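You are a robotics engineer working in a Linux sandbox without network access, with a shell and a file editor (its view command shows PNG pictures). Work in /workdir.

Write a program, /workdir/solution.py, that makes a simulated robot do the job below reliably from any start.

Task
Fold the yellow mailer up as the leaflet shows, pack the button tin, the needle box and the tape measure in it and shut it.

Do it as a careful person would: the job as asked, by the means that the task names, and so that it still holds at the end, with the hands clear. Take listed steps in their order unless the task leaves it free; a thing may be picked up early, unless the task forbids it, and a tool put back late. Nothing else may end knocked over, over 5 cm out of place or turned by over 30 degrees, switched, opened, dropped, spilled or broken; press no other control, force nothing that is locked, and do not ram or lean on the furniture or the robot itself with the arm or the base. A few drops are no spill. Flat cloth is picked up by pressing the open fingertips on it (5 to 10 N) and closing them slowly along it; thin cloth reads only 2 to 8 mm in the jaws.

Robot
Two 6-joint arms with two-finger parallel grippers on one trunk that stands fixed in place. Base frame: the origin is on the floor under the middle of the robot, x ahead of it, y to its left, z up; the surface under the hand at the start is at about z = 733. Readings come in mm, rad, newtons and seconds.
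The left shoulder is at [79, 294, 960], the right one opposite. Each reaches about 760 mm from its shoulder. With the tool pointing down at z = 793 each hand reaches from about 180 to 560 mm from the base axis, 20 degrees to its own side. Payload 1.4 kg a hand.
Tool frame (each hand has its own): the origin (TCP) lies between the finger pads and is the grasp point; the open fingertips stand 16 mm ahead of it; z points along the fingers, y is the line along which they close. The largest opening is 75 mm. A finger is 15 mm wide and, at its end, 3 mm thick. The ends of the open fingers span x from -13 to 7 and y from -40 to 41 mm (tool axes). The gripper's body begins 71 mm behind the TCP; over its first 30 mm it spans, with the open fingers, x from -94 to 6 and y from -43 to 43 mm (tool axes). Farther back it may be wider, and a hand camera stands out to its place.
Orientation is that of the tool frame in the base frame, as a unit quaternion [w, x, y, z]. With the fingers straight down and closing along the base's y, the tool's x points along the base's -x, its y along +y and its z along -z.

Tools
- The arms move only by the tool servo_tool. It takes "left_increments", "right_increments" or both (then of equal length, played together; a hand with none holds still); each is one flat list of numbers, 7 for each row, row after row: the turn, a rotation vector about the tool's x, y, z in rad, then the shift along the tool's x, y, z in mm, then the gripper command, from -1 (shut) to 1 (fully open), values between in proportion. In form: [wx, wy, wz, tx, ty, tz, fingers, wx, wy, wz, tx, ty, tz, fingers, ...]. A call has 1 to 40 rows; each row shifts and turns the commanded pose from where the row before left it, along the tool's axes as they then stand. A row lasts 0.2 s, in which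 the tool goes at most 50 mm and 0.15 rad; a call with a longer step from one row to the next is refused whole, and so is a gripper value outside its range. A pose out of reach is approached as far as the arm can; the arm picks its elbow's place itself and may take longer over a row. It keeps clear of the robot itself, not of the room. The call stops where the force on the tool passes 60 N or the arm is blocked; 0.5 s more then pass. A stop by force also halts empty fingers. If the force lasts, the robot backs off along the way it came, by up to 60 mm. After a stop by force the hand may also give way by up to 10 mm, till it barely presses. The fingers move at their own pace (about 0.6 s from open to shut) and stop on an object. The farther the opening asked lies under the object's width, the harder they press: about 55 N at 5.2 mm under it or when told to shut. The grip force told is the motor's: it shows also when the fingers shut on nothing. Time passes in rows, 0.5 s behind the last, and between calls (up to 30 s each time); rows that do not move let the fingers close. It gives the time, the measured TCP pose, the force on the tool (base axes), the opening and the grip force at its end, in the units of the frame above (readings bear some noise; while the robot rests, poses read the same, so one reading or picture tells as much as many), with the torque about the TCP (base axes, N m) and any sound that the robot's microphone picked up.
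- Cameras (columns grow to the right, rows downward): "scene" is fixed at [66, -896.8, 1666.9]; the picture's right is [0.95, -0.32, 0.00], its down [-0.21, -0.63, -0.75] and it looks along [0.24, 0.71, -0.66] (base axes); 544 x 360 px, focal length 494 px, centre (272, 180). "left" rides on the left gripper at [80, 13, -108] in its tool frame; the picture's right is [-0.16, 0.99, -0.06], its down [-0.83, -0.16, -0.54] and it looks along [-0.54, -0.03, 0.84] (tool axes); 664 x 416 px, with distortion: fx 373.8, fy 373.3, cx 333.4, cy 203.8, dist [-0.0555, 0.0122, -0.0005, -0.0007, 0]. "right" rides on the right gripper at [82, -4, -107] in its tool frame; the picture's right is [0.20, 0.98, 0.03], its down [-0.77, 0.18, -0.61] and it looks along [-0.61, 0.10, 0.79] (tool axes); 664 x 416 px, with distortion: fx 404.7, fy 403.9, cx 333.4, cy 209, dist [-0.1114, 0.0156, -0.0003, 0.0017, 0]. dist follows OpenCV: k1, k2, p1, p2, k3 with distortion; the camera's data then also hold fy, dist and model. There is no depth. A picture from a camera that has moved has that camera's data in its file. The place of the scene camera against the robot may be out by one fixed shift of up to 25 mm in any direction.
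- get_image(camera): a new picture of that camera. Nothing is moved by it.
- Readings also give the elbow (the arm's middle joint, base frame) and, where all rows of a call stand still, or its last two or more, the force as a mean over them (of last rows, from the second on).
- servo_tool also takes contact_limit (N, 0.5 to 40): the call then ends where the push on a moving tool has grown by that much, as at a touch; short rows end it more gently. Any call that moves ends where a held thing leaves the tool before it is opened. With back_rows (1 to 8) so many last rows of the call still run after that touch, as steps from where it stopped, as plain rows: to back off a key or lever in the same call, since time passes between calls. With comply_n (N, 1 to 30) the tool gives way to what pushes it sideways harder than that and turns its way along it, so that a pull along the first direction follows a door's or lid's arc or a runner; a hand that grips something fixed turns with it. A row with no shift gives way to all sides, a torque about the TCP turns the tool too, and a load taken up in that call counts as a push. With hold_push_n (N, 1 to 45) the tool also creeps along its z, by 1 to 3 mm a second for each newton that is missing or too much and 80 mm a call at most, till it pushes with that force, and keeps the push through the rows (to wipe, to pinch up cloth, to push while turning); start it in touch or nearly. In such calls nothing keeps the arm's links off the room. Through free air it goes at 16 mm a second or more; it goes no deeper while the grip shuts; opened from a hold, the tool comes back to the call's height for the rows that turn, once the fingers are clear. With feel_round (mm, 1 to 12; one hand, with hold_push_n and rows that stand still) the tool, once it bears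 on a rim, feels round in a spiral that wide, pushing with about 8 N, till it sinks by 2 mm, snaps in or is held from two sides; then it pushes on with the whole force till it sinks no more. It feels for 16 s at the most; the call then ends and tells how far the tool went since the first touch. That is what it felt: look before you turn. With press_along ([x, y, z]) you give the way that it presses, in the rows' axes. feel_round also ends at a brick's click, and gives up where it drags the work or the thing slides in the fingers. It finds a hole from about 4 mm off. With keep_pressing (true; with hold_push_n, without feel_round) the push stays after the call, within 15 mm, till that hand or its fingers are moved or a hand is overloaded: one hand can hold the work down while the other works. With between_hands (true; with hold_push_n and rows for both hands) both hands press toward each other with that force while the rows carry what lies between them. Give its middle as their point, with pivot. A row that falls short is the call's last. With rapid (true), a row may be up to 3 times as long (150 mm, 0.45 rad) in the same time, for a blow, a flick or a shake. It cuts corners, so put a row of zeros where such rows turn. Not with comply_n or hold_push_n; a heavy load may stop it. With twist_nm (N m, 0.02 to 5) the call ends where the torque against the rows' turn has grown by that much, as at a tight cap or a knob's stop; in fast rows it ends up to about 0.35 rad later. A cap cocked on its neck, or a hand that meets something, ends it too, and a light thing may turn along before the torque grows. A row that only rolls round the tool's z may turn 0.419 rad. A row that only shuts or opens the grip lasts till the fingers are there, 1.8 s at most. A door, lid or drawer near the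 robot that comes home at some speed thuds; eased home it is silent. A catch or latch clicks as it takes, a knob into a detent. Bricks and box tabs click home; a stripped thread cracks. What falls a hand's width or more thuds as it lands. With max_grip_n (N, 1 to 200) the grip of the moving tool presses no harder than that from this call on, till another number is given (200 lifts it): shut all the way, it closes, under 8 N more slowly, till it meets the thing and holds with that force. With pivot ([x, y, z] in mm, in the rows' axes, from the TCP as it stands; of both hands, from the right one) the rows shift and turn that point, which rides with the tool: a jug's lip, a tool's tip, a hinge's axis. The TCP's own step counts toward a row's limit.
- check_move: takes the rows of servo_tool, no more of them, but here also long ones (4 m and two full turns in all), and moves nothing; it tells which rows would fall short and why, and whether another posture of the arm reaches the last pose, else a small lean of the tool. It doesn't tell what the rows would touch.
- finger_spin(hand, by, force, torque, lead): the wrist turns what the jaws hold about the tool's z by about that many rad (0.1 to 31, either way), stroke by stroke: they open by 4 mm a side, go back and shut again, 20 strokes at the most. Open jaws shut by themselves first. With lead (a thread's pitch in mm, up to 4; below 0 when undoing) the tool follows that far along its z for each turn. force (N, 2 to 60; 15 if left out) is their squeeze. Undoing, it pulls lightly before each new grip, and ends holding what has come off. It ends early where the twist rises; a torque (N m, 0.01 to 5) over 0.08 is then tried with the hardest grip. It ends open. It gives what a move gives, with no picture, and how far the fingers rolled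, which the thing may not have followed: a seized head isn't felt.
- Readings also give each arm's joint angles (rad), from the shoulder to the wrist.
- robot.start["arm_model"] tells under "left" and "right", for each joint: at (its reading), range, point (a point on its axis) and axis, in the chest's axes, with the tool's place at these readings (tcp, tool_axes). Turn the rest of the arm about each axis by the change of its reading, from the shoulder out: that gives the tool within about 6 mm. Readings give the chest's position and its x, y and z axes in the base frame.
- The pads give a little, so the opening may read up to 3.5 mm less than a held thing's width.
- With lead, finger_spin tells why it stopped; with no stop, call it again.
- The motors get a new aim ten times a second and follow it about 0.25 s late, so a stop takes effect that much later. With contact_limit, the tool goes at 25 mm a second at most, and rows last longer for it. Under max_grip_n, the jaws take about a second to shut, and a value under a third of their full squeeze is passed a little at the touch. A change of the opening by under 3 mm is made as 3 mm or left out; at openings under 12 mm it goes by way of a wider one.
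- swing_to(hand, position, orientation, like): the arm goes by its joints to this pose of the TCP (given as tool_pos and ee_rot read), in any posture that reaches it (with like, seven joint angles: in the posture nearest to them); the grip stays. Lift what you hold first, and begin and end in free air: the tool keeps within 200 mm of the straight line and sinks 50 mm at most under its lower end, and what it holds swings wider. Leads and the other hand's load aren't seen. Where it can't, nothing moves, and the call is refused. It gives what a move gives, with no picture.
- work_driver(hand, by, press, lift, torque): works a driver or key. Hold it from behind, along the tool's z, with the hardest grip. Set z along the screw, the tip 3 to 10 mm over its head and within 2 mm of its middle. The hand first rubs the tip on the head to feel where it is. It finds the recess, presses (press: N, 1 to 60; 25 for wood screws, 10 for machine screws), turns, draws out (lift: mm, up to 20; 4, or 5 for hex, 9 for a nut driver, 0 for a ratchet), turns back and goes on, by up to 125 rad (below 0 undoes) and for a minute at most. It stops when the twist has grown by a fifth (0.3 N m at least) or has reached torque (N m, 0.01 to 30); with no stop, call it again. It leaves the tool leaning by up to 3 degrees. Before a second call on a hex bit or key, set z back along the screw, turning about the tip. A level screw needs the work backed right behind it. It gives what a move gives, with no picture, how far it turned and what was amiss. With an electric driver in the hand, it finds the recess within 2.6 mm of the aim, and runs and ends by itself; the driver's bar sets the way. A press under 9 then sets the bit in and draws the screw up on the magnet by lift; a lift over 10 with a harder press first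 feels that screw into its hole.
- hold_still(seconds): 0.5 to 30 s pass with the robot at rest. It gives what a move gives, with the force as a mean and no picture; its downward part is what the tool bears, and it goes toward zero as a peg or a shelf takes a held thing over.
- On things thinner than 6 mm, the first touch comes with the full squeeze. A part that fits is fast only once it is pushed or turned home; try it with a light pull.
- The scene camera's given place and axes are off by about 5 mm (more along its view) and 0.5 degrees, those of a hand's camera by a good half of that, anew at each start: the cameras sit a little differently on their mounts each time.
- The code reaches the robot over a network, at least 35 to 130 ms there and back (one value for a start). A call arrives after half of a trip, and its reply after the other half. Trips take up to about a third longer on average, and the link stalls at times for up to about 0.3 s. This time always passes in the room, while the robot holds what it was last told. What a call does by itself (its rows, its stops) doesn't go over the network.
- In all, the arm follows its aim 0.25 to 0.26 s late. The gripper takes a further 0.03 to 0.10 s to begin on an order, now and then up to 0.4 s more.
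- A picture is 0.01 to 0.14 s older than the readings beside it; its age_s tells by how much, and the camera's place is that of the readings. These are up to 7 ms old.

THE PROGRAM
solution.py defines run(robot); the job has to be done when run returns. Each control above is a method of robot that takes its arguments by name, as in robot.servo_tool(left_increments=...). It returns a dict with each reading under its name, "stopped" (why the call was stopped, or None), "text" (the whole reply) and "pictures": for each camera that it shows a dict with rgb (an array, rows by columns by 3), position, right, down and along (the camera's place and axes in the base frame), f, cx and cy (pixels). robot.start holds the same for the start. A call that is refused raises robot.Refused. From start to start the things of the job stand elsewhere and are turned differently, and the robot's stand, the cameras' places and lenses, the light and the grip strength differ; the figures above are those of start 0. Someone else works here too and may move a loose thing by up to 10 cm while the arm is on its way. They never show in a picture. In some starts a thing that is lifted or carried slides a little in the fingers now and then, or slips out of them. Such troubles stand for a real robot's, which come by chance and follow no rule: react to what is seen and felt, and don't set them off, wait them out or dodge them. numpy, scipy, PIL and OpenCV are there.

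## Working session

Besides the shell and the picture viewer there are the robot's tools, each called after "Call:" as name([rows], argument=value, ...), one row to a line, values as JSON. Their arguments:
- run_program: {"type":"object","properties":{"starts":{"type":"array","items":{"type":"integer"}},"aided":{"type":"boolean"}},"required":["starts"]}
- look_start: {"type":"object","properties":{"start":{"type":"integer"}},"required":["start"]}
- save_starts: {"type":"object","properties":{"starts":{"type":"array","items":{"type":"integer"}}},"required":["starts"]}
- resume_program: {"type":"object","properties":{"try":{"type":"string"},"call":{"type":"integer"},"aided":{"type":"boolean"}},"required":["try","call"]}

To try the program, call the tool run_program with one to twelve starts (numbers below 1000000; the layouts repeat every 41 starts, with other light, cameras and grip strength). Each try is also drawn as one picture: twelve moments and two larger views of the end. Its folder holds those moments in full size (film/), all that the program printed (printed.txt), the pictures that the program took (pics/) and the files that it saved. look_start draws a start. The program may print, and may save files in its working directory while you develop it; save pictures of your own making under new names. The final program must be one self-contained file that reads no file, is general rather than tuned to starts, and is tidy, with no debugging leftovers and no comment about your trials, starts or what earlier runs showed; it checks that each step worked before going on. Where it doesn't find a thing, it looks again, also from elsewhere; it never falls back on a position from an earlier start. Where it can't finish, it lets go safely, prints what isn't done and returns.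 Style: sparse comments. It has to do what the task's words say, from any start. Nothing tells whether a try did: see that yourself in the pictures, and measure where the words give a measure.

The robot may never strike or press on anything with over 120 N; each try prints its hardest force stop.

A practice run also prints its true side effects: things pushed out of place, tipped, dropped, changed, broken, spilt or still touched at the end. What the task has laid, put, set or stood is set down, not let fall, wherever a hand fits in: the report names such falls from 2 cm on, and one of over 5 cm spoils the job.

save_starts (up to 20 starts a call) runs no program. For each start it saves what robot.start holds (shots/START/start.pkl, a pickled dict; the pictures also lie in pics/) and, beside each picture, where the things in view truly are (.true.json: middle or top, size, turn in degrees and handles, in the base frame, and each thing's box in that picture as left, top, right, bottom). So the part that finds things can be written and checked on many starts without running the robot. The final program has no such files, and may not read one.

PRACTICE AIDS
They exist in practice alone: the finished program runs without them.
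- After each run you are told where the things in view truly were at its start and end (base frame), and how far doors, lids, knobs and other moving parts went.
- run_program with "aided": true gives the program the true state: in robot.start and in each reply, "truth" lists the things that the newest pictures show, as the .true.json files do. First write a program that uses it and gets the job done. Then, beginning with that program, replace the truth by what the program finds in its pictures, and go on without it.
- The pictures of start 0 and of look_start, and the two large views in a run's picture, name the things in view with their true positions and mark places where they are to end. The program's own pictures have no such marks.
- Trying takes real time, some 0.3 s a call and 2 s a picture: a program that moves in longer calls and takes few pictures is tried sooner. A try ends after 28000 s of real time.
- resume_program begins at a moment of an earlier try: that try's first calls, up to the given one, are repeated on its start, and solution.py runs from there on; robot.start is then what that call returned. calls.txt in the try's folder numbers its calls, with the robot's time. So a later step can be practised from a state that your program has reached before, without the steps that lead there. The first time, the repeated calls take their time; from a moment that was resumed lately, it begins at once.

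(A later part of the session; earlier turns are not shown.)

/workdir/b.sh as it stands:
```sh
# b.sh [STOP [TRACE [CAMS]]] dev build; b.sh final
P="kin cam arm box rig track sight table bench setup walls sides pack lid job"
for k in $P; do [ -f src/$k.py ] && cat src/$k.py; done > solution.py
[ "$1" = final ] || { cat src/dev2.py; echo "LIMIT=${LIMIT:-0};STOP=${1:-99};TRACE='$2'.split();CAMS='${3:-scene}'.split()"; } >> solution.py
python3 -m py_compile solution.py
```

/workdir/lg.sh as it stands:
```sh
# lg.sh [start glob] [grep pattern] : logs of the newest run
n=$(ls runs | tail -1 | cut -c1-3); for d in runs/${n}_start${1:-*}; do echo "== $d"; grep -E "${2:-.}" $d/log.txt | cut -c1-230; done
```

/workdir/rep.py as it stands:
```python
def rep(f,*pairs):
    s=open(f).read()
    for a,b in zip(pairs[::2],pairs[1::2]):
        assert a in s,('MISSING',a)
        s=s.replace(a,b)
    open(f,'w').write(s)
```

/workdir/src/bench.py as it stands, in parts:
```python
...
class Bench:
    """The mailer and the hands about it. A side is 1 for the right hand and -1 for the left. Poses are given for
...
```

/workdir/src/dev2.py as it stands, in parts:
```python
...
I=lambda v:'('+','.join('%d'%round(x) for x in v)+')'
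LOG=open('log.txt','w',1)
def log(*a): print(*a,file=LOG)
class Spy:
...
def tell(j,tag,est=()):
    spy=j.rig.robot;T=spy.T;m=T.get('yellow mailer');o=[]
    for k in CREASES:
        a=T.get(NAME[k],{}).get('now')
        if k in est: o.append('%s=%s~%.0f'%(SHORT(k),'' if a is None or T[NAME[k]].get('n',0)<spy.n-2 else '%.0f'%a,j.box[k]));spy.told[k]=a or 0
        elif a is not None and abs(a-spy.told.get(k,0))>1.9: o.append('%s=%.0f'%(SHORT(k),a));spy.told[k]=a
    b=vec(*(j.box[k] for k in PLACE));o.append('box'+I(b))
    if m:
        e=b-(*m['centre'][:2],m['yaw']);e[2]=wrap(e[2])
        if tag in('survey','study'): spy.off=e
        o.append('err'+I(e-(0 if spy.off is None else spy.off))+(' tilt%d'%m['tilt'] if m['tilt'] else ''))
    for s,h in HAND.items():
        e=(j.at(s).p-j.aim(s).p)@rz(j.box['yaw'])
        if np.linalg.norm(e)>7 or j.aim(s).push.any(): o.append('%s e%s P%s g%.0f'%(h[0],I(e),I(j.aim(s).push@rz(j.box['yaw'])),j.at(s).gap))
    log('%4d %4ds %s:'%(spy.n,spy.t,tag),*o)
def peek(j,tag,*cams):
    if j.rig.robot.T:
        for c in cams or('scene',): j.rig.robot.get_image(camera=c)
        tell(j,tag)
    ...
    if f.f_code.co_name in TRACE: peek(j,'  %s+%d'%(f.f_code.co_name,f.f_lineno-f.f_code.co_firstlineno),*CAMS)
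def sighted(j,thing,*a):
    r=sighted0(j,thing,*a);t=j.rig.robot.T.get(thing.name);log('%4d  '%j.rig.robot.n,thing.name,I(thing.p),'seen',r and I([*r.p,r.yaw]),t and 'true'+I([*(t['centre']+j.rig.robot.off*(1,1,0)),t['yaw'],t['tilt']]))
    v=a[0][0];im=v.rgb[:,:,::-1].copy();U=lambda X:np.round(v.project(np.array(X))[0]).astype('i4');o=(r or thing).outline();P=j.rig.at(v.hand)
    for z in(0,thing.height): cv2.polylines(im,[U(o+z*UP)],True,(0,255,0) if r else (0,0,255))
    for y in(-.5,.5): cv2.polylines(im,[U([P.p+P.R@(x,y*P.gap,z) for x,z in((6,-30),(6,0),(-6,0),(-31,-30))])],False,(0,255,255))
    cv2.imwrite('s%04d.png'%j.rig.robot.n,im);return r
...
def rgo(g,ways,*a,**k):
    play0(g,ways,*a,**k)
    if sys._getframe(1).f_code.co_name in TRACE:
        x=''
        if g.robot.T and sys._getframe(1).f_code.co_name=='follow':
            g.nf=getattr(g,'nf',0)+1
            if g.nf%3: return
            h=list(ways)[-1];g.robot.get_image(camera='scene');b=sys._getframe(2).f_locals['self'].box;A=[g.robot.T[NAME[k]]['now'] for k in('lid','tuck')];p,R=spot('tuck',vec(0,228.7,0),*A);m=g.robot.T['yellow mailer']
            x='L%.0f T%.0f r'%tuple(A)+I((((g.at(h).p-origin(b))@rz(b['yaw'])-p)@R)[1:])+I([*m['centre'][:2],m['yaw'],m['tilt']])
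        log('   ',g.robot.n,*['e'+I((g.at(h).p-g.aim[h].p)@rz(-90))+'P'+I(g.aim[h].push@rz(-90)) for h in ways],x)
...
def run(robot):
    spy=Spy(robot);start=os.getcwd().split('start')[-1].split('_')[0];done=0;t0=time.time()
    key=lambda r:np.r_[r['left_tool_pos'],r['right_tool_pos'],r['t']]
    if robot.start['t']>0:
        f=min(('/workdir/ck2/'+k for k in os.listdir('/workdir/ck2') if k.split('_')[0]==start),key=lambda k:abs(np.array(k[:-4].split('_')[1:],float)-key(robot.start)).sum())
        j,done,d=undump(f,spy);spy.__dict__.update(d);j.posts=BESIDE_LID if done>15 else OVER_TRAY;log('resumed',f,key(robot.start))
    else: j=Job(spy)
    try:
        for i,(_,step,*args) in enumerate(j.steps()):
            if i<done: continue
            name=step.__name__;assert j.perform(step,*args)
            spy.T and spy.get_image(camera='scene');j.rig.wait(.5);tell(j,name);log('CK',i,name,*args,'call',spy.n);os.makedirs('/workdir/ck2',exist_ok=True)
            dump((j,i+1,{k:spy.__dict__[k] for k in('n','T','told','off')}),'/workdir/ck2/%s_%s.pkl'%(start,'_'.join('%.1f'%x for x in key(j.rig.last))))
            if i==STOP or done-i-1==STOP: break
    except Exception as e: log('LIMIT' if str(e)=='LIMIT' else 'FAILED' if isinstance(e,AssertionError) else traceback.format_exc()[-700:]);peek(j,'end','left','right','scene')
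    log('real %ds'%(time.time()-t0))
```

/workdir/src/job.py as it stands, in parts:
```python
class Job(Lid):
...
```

```bash
cd /workdir && python3 - <<'E'
from rep import rep
rep('src/dev2.py',"""    if sys._getframe(1).f_code.co_name in TRACE:
        x=''
""","""    if '+'+sys._getframe(1).f_code.co_name in TRACE: peek(JOB[0],'    '+sys._getframe(1).f_code.co_name,*CAMS)
    if sys._getframe(1).f_code.co_name in TRACE:
        x=''
""","    else: j=Job(spy)\n","    else: j=Job(spy)\n    JOB.append(j)\n","LOG=open","JOB=[]\nLOG=open",
"def sighted(j,","""grip0=Bench.grip
def grip(j,*a,**k):
    r=grip0(j,*a,**k)
    if '+'+sys._getframe(1).f_code.co_name in TRACE: peek(j,'  grip %.1f'%r,*CAMS)
    return r
Bench.grip=grip
def sighted(j,""",
"o.append('box'+I(b))","tag[0]==' ' or o.append('box'+I(b))")
E
LIMIT=95 sh b.sh -1 "+roll_side +bear +lock_side" "scene right"
```

```text
(no output)
```

Call:
resume_program(try="100_start0", call=384, aided=true)

```text
start 0: the program ran to its end; ended at 625 s after 97 calls; force stops 0; side effects: mk box left back ear is still touched; mk box right side is still touched; mk box right inner is still touched; picture: runs/101_start0/film.png
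truly, at the start (base frame, mm): yellow mailer middle [418.0, -3.0, 735.0], turned -28.0 degrees; button tin middle [293.0, 209.0, 746.0], turned -171.0 degrees; yellow mailer inside top [420.0, 1.0, 736.0], turned -28.0 degrees; needle box middle [635.0, 321.0, 744.0], turned 172.0 degrees; tape measure middle [477.0, -244.0, 743.0], turned -159.0 degrees; yellow mailer left lid wing middle [404.0, 200.0, 735.0], turned to 0.0 degrees (shut 90.0, open 0.0); yellow mailer left back ear middle [351.0, 129.0, 735.0], turned to 0.0 degrees (shut 90.0, open 0.0); yellow mailer left wall top middle [279.0, 70.0, 735.0], turned to 0.0 degrees (shut 90.0, open 0.0); yellow mailer left inner wall middle [252.0, 84.0, 735.0], turned to 0.0 degrees (shut 90.0, open 0.0); yellow mailer left outer wall middle [306.0, 56.0, 735.0], turned to -0.0 degrees (shut 90.0, open 0.0); yellow mailer front wall middle [378.0, -79.0, 735.0], turned to 0.0 degrees (shut 90.0, open 0.0); yellow mailer left front ear middle [271.0, -22.0, 735.0], turned to -0.0 degrees (shut 90.0, open 0.0); yellow mailer lid middle [498.0, 149.0, 735.0], turned to -0.0 degrees (shut 90.0, open 0.0); yellow mailer back wall middle [458.0, 74.0, 735.0], turned to -0.0 degrees (shut 90.0, open 0.0); yellow mailer tuck flap middle [536.0, 221.0, 735.0], turned to -0.0 degrees (shut 90.0, open 0.0); yellow mailer right front ear middle [485.0, -135.0, 735.0], turned to -0.0 degrees (shut 90.0, open 0.0)
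truly, at the end (base frame, mm): yellow mailer middle [406.0, -2.0, 735.0], turned -89.0 degrees; needle box middle [635.0, 321.0, 744.0], turned 172.0 degrees; tape measure middle [396.0, -388.0, 743.0], turned 178.0 degrees; yellow mailer right inner wall middle [408.0, -94.0, 765.0], turned to 111.7 degrees (shut 90.0, open 0.0); yellow mailer right outer wall middle [408.0, -100.0, 763.0], turned to 90.0 degrees (shut 90.0, open 0.0); yellow mailer left back ear middle [438.0, 93.0, 761.0], turned to 90.0 degrees (shut 90.0, open 0.0); yellow mailer right wall top middle [408.0, -97.0, 791.0], turned to 68.3 degrees (shut 90.0, open 0.0); yellow mailer right front ear middle [371.0, -98.0, 764.0], turned to 89.6 degrees (shut 90.0, open 0.0); yellow mailer left outer wall middle [405.0, 124.0, 735.0], turned to 0.9 degrees (shut 90.0, open 0.0); yellow mailer left front ear middle [369.0, 91.0, 764.0], turned to 93.6 degrees (shut 90.0, open 0.0); yellow mailer left wall top middle [404.0, 155.0, 736.0], turned to -0.0 degrees (shut 90.0, open 0.0); yellow mailer left lid wing middle [464.0, 106.0, 849.0], turned to 0.0 degrees (shut 90.0, open 0.0); yellow mailer left inner wall middle [404.0, 185.0, 736.0], turned to 0.0 degrees (shut 90.0, open 0.0); yellow mailer back wall middle [465.0, -1.0, 762.0], turned to 90.4 degrees (shut 90.0, open 0.0); yellow mailer right lid wing middle [468.0, -108.0, 849.0], turned to -1.1 degrees (shut 90.0, open 0.0); yellow mailer front wall middle [344.0, -3.0, 762.0], turned to 82.9 degrees (shut 90.0, open 0.0)
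truly, parts that move: yellow mailer left lid wing turns from 90 (shut) to 0 (open) degrees: 0 at the start, 0 to 0 on the way, 0 at the end; yellow mailer left back ear turns from 90 (shut) to 0 (open) degrees: 0 at the start, 0 to 152.5 on the way, 90 at the end; yellow mailer left wall top turns from 90 (shut) to 0 (open) degrees: 0 at the start, 0 to 0 on the way, -0 at the end; yellow mailer left inner wall turns from 90 (shut) to 0 (open) degrees: 0 at the start, 0 to 0 on the way, 0 at the end; yellow mailer left outer wall turns from 90 (shut) to 0 (open) degrees: -0 at the start, -0 to 4.8 on the way, 0.9 at the end; yellow mailer front wall turns from 90 (shut) to 0 (open) degrees: 0 at the start, 0 to 138.7 on the way, 82.9 at the end; yellow mailer left front ear turns from 90 (shut) to 0 (open) degrees: -0 at the start, -8.5 to 159.3 on the way, 93.6 at the end; yellow mailer lid turns from 90 (shut) to 0 (open) degrees: -0 at the start, -2.2 to -0 on the way, -1.1 at the end
```

```bash
cd /workdir; sh lg.sh | sed 's/P(0,0,-16) g2//' | cut -c1-150
```

```text
== runs/101_start0
resumed /workdir/ck2/0_316.7_173.3_899.9_347.0_-95.9_809.1_570.7.pkl [316.7 173.3 899.6 346.9 -96.  809.2 570.7]
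 389  576s look_round 890 0.87: b=~39 box(405,-2,-90) err(1,1,0)
 396  587s fold_side 373 0.82: b=90 Ro=~-1 Rt=~1 Ri=~1 box(406,-3,-89) err(0,0,-1) l e(2,0,4) 
 399  590s   roll_side+13.0: Lo=5 err(0,0,-1) tilt5 l e(1,1,4) P(0,0,-10) g2
 402  591s   roll_side+15.0: err(0,0,-1) tilt5 l e(1,0,3) P(0,0,-10) g2
 405  593s   roll_side+15.1: err(0,0,-1) tilt5 l e(1,0,3) P(0,0,-10) g2
 408  594s   roll_side+15.2: err(0,-1,-1) tilt5 l e(0,0,3) P(0,0,-10) g2
 411  595s   roll_side+16.0: Ro=13 Rt=7 Ri=6 Lo=1 err(0,-1,0) r e(5,-2,-5) P(0,0,0) g0 l e(1,0,4) 
 414  596s   roll_side+17.0: Ro=18 Rt=12 Ri=11 err(0,-1,-1) r e(9,-1,-5) P(0,0,0) g0 l e(1,0,4) 
 417  597s   roll_side+17.1: Ro=29 Rt=29 Ri=17 err(-1,-1,-1) r e(3,1,0) P(-1,0,1) g30 l e(0,1,4) 
 420  598s   roll_side+17.2: Ro=39 Rt=54 err(-1,-1,-1) r e(1,0,1) P(-1,0,0) g49 l e(1,1,4) 
 423  599s   roll_side+17.3: Ro=64 Rt=67 Ri=14 err(-1,-1,-1) r e(-4,0,2) P(-2,0,-1) g50 l e(0,1,4) 
 426  600s     bear: Ro=75 Rt=64 Ri=12 err(-1,-1,-1) r e(-8,1,2) P(-3,0,-3) g44 l e(1,1,4) 
 429  601s     bear: Rt=67 err(-1,-1,-1) r e(-5,1,4) P(-1,0,-2) g44 l e(1,1,4) 
 432  602s     bear: Rt=81 err(-1,-1,-1) r e(-4,1,1) P(-1,0,-2) g44 l e(1,1,4) 
 435  603s     bear: Rt=89 RfE=99 err(-1,-1,-1) r e(-2,1,2) P(0,0,-2) g44 l e(1,1,4) 
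 438  604s     bear: Ro=79 RfE=106 err(-1,-1,-1) r e(-5,1,6) P(0,0,-3) g44 l e(1,1,4) 
 441  605s     bear: Ro=84 RfE=116 err(-1,-1,-1) r e(-11,2,9) P(0,0,-4) g44 l e(1,1,4) 
 444  606s     bear: RfE=119 err(-1,-1,-1) r e(-12,3,9) P(0,0,-7) g44 l e(1,1,4) 
 447  607s     bear: Ro=88 RfE=125 err(-1,-1,-1) r e(-15,3,7) P(0,0,-9) g44 l e(1,1,4) 
 450  607s     bear: RfE=127 err(-1,-1,-1) r e(-16,3,7) P(0,0,-11) g44 l e(1,1,4) 
 453  608s     bear: err(-1,-1,-1) r e(-16,2,6) P(0,0,-13) g44 l e(1,1,4) 
      bear 13.0
 457  614s   roll_side+27.0: Ri=14 err(-1,-1,-1) r e(-4,2,23) P(3,0,-3) g36 l e(1,1,3) 
 460  616s   roll_side+28.0: Ri=16 err(-1,-1,-1) r e(-4,3,32) P(2,0,-4) g34 l e(1,1,3) 
 463  617s   roll_side+28.1: Rt=86 err(-1,-1,-1) r e(-2,1,43) P(2,0,-3) g34 l e(1,1,3) 
 466  618s   roll_side+29.0: Ri=19 err(-1,-1,-1) r e(-12,2,47) P(0,0,0) g34 l e(1,1,3) 
 469  620s   grip 8.8: Ro=91 Rt=39 Ri=130 RfE=90 err(-2,-2,-1) r e(-1,5,42) P(0,0,0) g9 l e(0,1,3) 
 472  621s   grip 14.0: Rt=66 Ri=107 err(-2,-2,-1) r e(-2,7,17) P(0,0,0) g14 l e(0,1,4) 
 475  622s   lock_side+7.0: err(-2,-2,-1) r e(-5,8,4) P(0,0,0) g14 l e(0,1,4) 
 478  625s   grip 9.0: Rt=68 Ri=112 err(-1,-2,-1) r e(-3,7,4) P(0,0,0) g9 l e(0,1,4) 
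LIMIT
 481  625s end: box(406,-3,-89) err(-1,-2,-1) r e(-6,12,9) P(0,0,-22) g9 l e(0,1,4) 
real 143s
```

```bash
cd /workdir
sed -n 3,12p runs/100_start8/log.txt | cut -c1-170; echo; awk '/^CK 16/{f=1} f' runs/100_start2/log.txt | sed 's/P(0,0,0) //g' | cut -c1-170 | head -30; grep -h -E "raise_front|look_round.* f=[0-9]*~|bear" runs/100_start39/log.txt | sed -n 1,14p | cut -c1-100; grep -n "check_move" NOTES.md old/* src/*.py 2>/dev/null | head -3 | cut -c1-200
```

```text
  54   button tin (444,296,734) seen (448,295,734,10) true(440,296,748,2,0)
  58   button tin (448,295,734) seen (448,295,734,18) true(440,296,748,2,0)
  71   button tin (395,384,734) seen (394,383,734,-5) true(384,383,748,17,0)
  76   needle box (252,176,734) seen (251,176,734,168) true(249,175,746,-10,0)
  80   needle box (251,176,734) seen (254,175,732,171) true(249,175,746,-10,0)
  93   needle box (401,486,734) seen (401,485,734,29) true(391,486,746,30,0)
  98  121s look_round 807 0.94: box(347,-103,-76) err(-1,0,0)
  ! 99 ["left hand out of reach, approached as far as the arm can: row 22 (row 22: the arm would meet the robot's body; short by 17.0 mm and 0.017 rad)"]
  >> trouble: a move was cut short: None
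 115  148s look_round 797 0.95: box(347,-103,-76) err(-1,0,0) r e(2,-3,-6) P(0,0,0) g75

CK 16 fold_wing -1 call 792
 800 1219s look_round 1886 0.83: lid=~-2 tuck=-1~-2 box(414,1,-91) err(1,0,0)
 829 1267s look_round 1916 0.79: lid=~-2 tuck=59~71 box(409,1,-91) err(1,0,0)
 831 1273s crease_tuck: box(409,1,-91) err(1,0,0)
CK 17 crease_tuck 1 call 831
 839 1277s look_round 1860 0.86: lid=-1~-2 tuck=59~61 box(409,1,-91) err(1,0,0)
 886 1325s tuck_in 209 0.96: lid=62~61 tuck=59~60 box(417,4,-94) err(3,2,1) r e(4,5,-5) P(0,-6,-4) g54 l e(-2,-1,-2) P(1,8,-5) g0
 897 1339s look_round 752 0.68: lid=35~53 tuck=59~103 box(347,97,-99) err(6,-2,-2)
 931 1382s tuck_in FAILED: lid=18~58 tuck=83~115 box(347,97,-99) err(66,-5,-7) tilt8 r e(13,-27,-26) P(0,-5,-5) g54 l e(1,0,0) P(0,1,-2) g0
  >> trouble: the mailer is not as expected
 950 1406s look_round 1323 0.88: lid=27~25 tuck=50~49 box(341,109,-116) err(3,-1,0)
 984 1450s tuck_in 217 0.72: lid=46~46 tuck=128~129 box(335,110,-121) err(2,1,0) r e(2,-6,-1) P(0,-6,-4) g54 l e(1,-2,-2) P(-1,6,-1) g0
 994 1461s tuck_in 181 0.70: lid=49~49 tuck=121~114 box(331,110,-123) err(0,0,-1) r e(-3,-3,4) P(0,-5,-5) g54 l e(-1,1,-1) P(0,2,0) g0
1000 1468s tuck_in 187 0.59: lid=52~53 tuck=124~119 box(325,114,-123) err(3,3,0) r e(-2,-5,4) P(0,-6,-6) g54 l e(1,-1,-1) P(0,3,0) g0
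1008 1477s tuck_in 196 0.74: lid=56~56 tuck=124~120 box(319,118,-123) err(3,3,0) r e(-1,-6,3) P(0,-6,-7) g54 l e(1,-2,-2) P(-1,2,1) g0
  ! 1009 ["right hand out of reach, approached as far as the arm can: row 1 (row 1: the arm would meet the robot's body; short by 4.0 mm and 0.017 rad)"]
  >> trouble: a move was cut short: None
  ! 1013 ["right hand out of reach, approached as far as the arm can: row 3 (row 3: the arm would meet the robot's body; short by 16.0 mm and 0.0 rad)"]
1028 1500s look_round FAILED: lid=35~56 tuck=72~120 box(319,118,-123) err(78,-41,-13) r e(8,-4,-7) g75 l e(-1,10,16) g75
  ! 1033 ['right hand out of reach, approached as far as the arm can: row 10 (row 10: joint 4 at its end (1 is at the shoulder); short by 13.0 mm and 0.087 rad)']
  >> trouble: a move was cut short: None
FAILED
1044 1533s end: box(319,118,-123) err(78,-41,-13)
real 2059s
 267  368s look_round 681 0.91: f=0~0 b=~42 box(331,0,-90) err(0,0,0)
 292  420s look_round 690 0.88: f=20~21 b=~40 box(431,-1,-90) err(-1,-2,-1)
 298  425s look_round 678 0.86: f=20~21 box(430,-1,-90) err(-1,-2,-1)
      bear 0.0
 322  468s look_round 668 0.83: f=40~40 b=~40 box(448,-9,-81) err(-2,-3,-1)
      bear 0.0
 346  515s look_round 673 0.87: f=46~43 b=~40 box(462,-13,-74) err(-2,-3,0)
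      bear 0.0
 370  561s look_round 670 0.88: f=48~45 b=~39 box(473,-17,-70) err(-2,-3,0)
      bear 5.2
 390  604s look_round 701 0.90: f=80~80 b=~39 box(476,-19,-69) err(0,-3,0)
 392  607s raise_front: box(476,-19,-69) err(0,-3,0)
CK 7 raise_front 1 call 392
 396  609s look_round 661 0.88: f=80~80 RfE=-1~-2 box(476,-19,-69) err(-1,-4,0)
src/e2.py:23:    print(robot.check_move(left_increments=[0,0,0,0,0,0,-1])['text'])
src/e2.py:24:    print(robot.check_move(left_increments=[0,0,0,-900,0,0,-1])['text'])
```

```bash
cd /workdir && wc -l src/*.py && cat src/arm.py src/box.py
```

```text
    58 src/arm.py
   148 src/bench.py
    44 src/box.py
    58 src/cam.py
    56 src/dev.py
   118 src/dev2.py
    37 src/e1.py
    29 src/e10.py
    15 src/e11.py
    58 src/e12.py
   218 src/e13.py
   218 src/e13_full.py
    13 src/e14.py
    24 src/e2.py
    13 src/e3.py
    13 src/e4.py
    27 src/e5.py
    17 src/e6.py
    17 src/e7.py
    16 src/e8.py
    50 src/e9.py
    45 src/job.py
     7 src/job0.py
    87 src/kin.py
   171 src/lid.py
    49 src/pack.py
   201 src/rig.py
    30 src/rig0.py
   280 src/setup.py
    96 src/sides.py
   126 src/sight.py
   118 src/table.py
   166 src/track.py
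   179 src/walls.py
  2802 total


# Expected size of an arm's reading errors: joint zeros, gains and sags (deg), link lengths,
# base shift and lean, tool shift, camera shift and lean.
ERRORS = np.r_[[2.5] * 6, [0.6] * 6, [0.5] * 6, [1.5] * 3, [8] * 3, [0.8] * 3, [1] * 3, [3] * 3, [0.4] * 3]
DRAG = np.radians([0.11, 0.45, 0.42, 0.28, 0.26, 0.26])
STIFFNESS = vec(78, 78, 78, 10.5, 10.5, 10) * 1000
FLEX = vec(0.25, 0.08, 0.08, 0.07, 0.07, 0.12)


class Arm:
    """Relates what an arm's motors read to where its tool truly is."""

    def __init__(self, hand):
        self.hand = hand
        self.errors = np.zeros(len(ERRORS))

    def terms(self, q):
        P, A, _, R = chain(self.hand, q)
        spots = np.array([(P[1] + P[2]) / 2, (P[2] + P[3]) / 2, (P[3] + P[4]) / 2,
                          P[4] + 30 * R[:, 2], P[4] + 80 * R[:, 2]])
        weight = vec(13.7, 9.8, 4.4, 3.9, 6.9) / 1000
        lever = np.array([weight[max(j - 1, 0):] @ (spots[max(j - 1, 0):] - P[j]) for j in range(6)])
        load = (lever[:, 0] * A[:, 1] - lever[:, 1] * A[:, 0]) / vec(1, 8, 6, 1, 1, 1)
        return np.array([np.ones(6), q - vec(0.6, 0.7, 1.5, 0.7, 1.57, 0), load - vec(0, 0.8, 0.8, 0, 0, 0)])

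    def true(self, q, errors=None, terms=None):
        e = self.errors if errors is None else errors
        terms = self.terms(q) if terms is None else terms
        P, _, p, R = chain(self.hand, q + np.radians((e[:18].reshape(3, 6) * terms).sum(0)))
        p = p + (e[18:21] / vec(264, FORE, 74)) @ (P[2:5] - P[1:4]) + R @ e[27:30]
        B = turn(np.radians(e[24:27]))
        return B @ (p - vec(400, 0, 750)) + vec(400, 0, 750) + e[21:24], B @ R

    def joints(self, p, R):
        """The readings at which the tool truly has this pose, and the room to the limits."""
        a, A = p, R
        for _ in range(3):
            b, B = self.true(solve_arm(self.hand, a, A)[0])
            a, A = a + p - b, R @ B.T @ A
        return solve_arm(self.hand, a, A)

    def camera(self, q, mount, errors=None, terms=None):
        e = self.errors if errors is None else errors
        p, R = self.true(q, e, terms)
        return p + R @ (mount[0] + e[30:33]), R @ turn(np.radians(e[33:])) @ mount[1]

    def solids(self, q, gap):
        """Corners of convex solids around the fingers, the hand, its camera and the links."""
        p, R = self.true(q)
        finger = np.array([(x, gap / 2 + y, z) for z, back, thick in ((16, -6, 3), (-32, -50, 20), (-58, -92, 27))
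                           for x in (6, back) for y in (0, thick)])
        cube = np.array([(x, y, z) for x in (-1, 1) for y in (-1, 1) for z in (-1, 1)])
        parts = [finger, finger * (1, -1, 1), cube * (50, 70, 20) + (-44, 0, -79), cube * 15 + (88, 0, -122)]
        P = chain(self.hand, q)[0]
        ends = [*P[1:5], p + R @ vec(-44, 0, -110)]
        ball = np.r_[np.eye(3), -np.eye(3), cube / 3 ** 0.5]
        return [part @ R.T + p for part in parts] + [np.r_[a + 48 * ball, b + 44 * ball] for a, b in zip(ends, ends[1:])]


def pattern():
    """The mailer's panels: parent, direction away from the crease, the crease's distance, outline."""
    def whole(*half):
        return [*half, *[(-x, y) for x, y in half[::-1]]]

    panels = {
        'base': (None, (0, 0), 0, whole((98.3, -59), (98.3, 59))),
        'front': ('base', (0, -1), 59, whole((4, -103.8), (8.5, -107.5), (10.5, -113.5), (95, -113.5), (95, -59))),
        'back': ('base', (0, 1), 59, whole((95, 59), (95, 114))),
        'lid': ('back', (0, 1), 114, whole((87, 114), (87, 228.7))),
        'tuck': ('lid', (0, 1), 228.7, whole((82, 228.7), (82, 257), (79.3, 267), (72, 274.3), (62, 277)))}
    ear = [(95, 62.3), (145.7, 62.3), (149, 66), (149, 95.7), (123.7, 109.7), (95, 111.7)]
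    side = {
        'outer': ('base', 98.3, [(98.3, -60), (153.3, -60), (153.3, 60), (98.3, 60)]),
        'top': ('outer', 153.3, [(153.3, -56), (160.1, -56), (160.1, 56), (153.3, 56)]),
        'inner': ('top', 160.1, [(160.1, -55.7), (211.7, -53), (211.7, 53), (160.1, 55.7)]),
        'back ear': ('back', 95, ear),
        'front ear': ('front', 95, [(x, -y) for x, y in ear[::-1]]),
        'wing': ('lid', 87, [(87, 116.7), (95, 118), (105, 124.3), (116.7, 138.3), (132, 165), (132, 205.7),
                             (87, 221.4)])}
    for hand, s in (('right', 1), ('left', -1)):
        for name, (parent, crease, outline) in side.items():
            panels[hand + ' ' + name] = (parent if parent in panels else hand + ' ' + parent, (s, 0), crease,
                                         [(s * x, y) for x, y in outline[::s]])
    return {k: (parent, vec(*u, 0), crease, np.c_[outline, np.zeros(len(outline))])
            for k, (parent, u, crease, outline) in panels.items()}


PANELS = pattern()
CREASES = [k for k in PANELS if k != 'base']
UP = vec(0, 0, 1)


def fold(angles):
    """For each panel the axes and shift that take its flat points into the mailer's frame."""
    out = {'base': (np.eye(3), vec(0, 0, 1.5))}
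    for k in CREASES:
        parent, u, crease, _ = PANELS[k]
        R, t = out[parent]
        H = turn(np.radians(angles.get(k, 0.0)) * vec(u[1], -u[0], 0))
        out[k] = R @ H, t + crease * R @ (u - H @ u)
    return out
```

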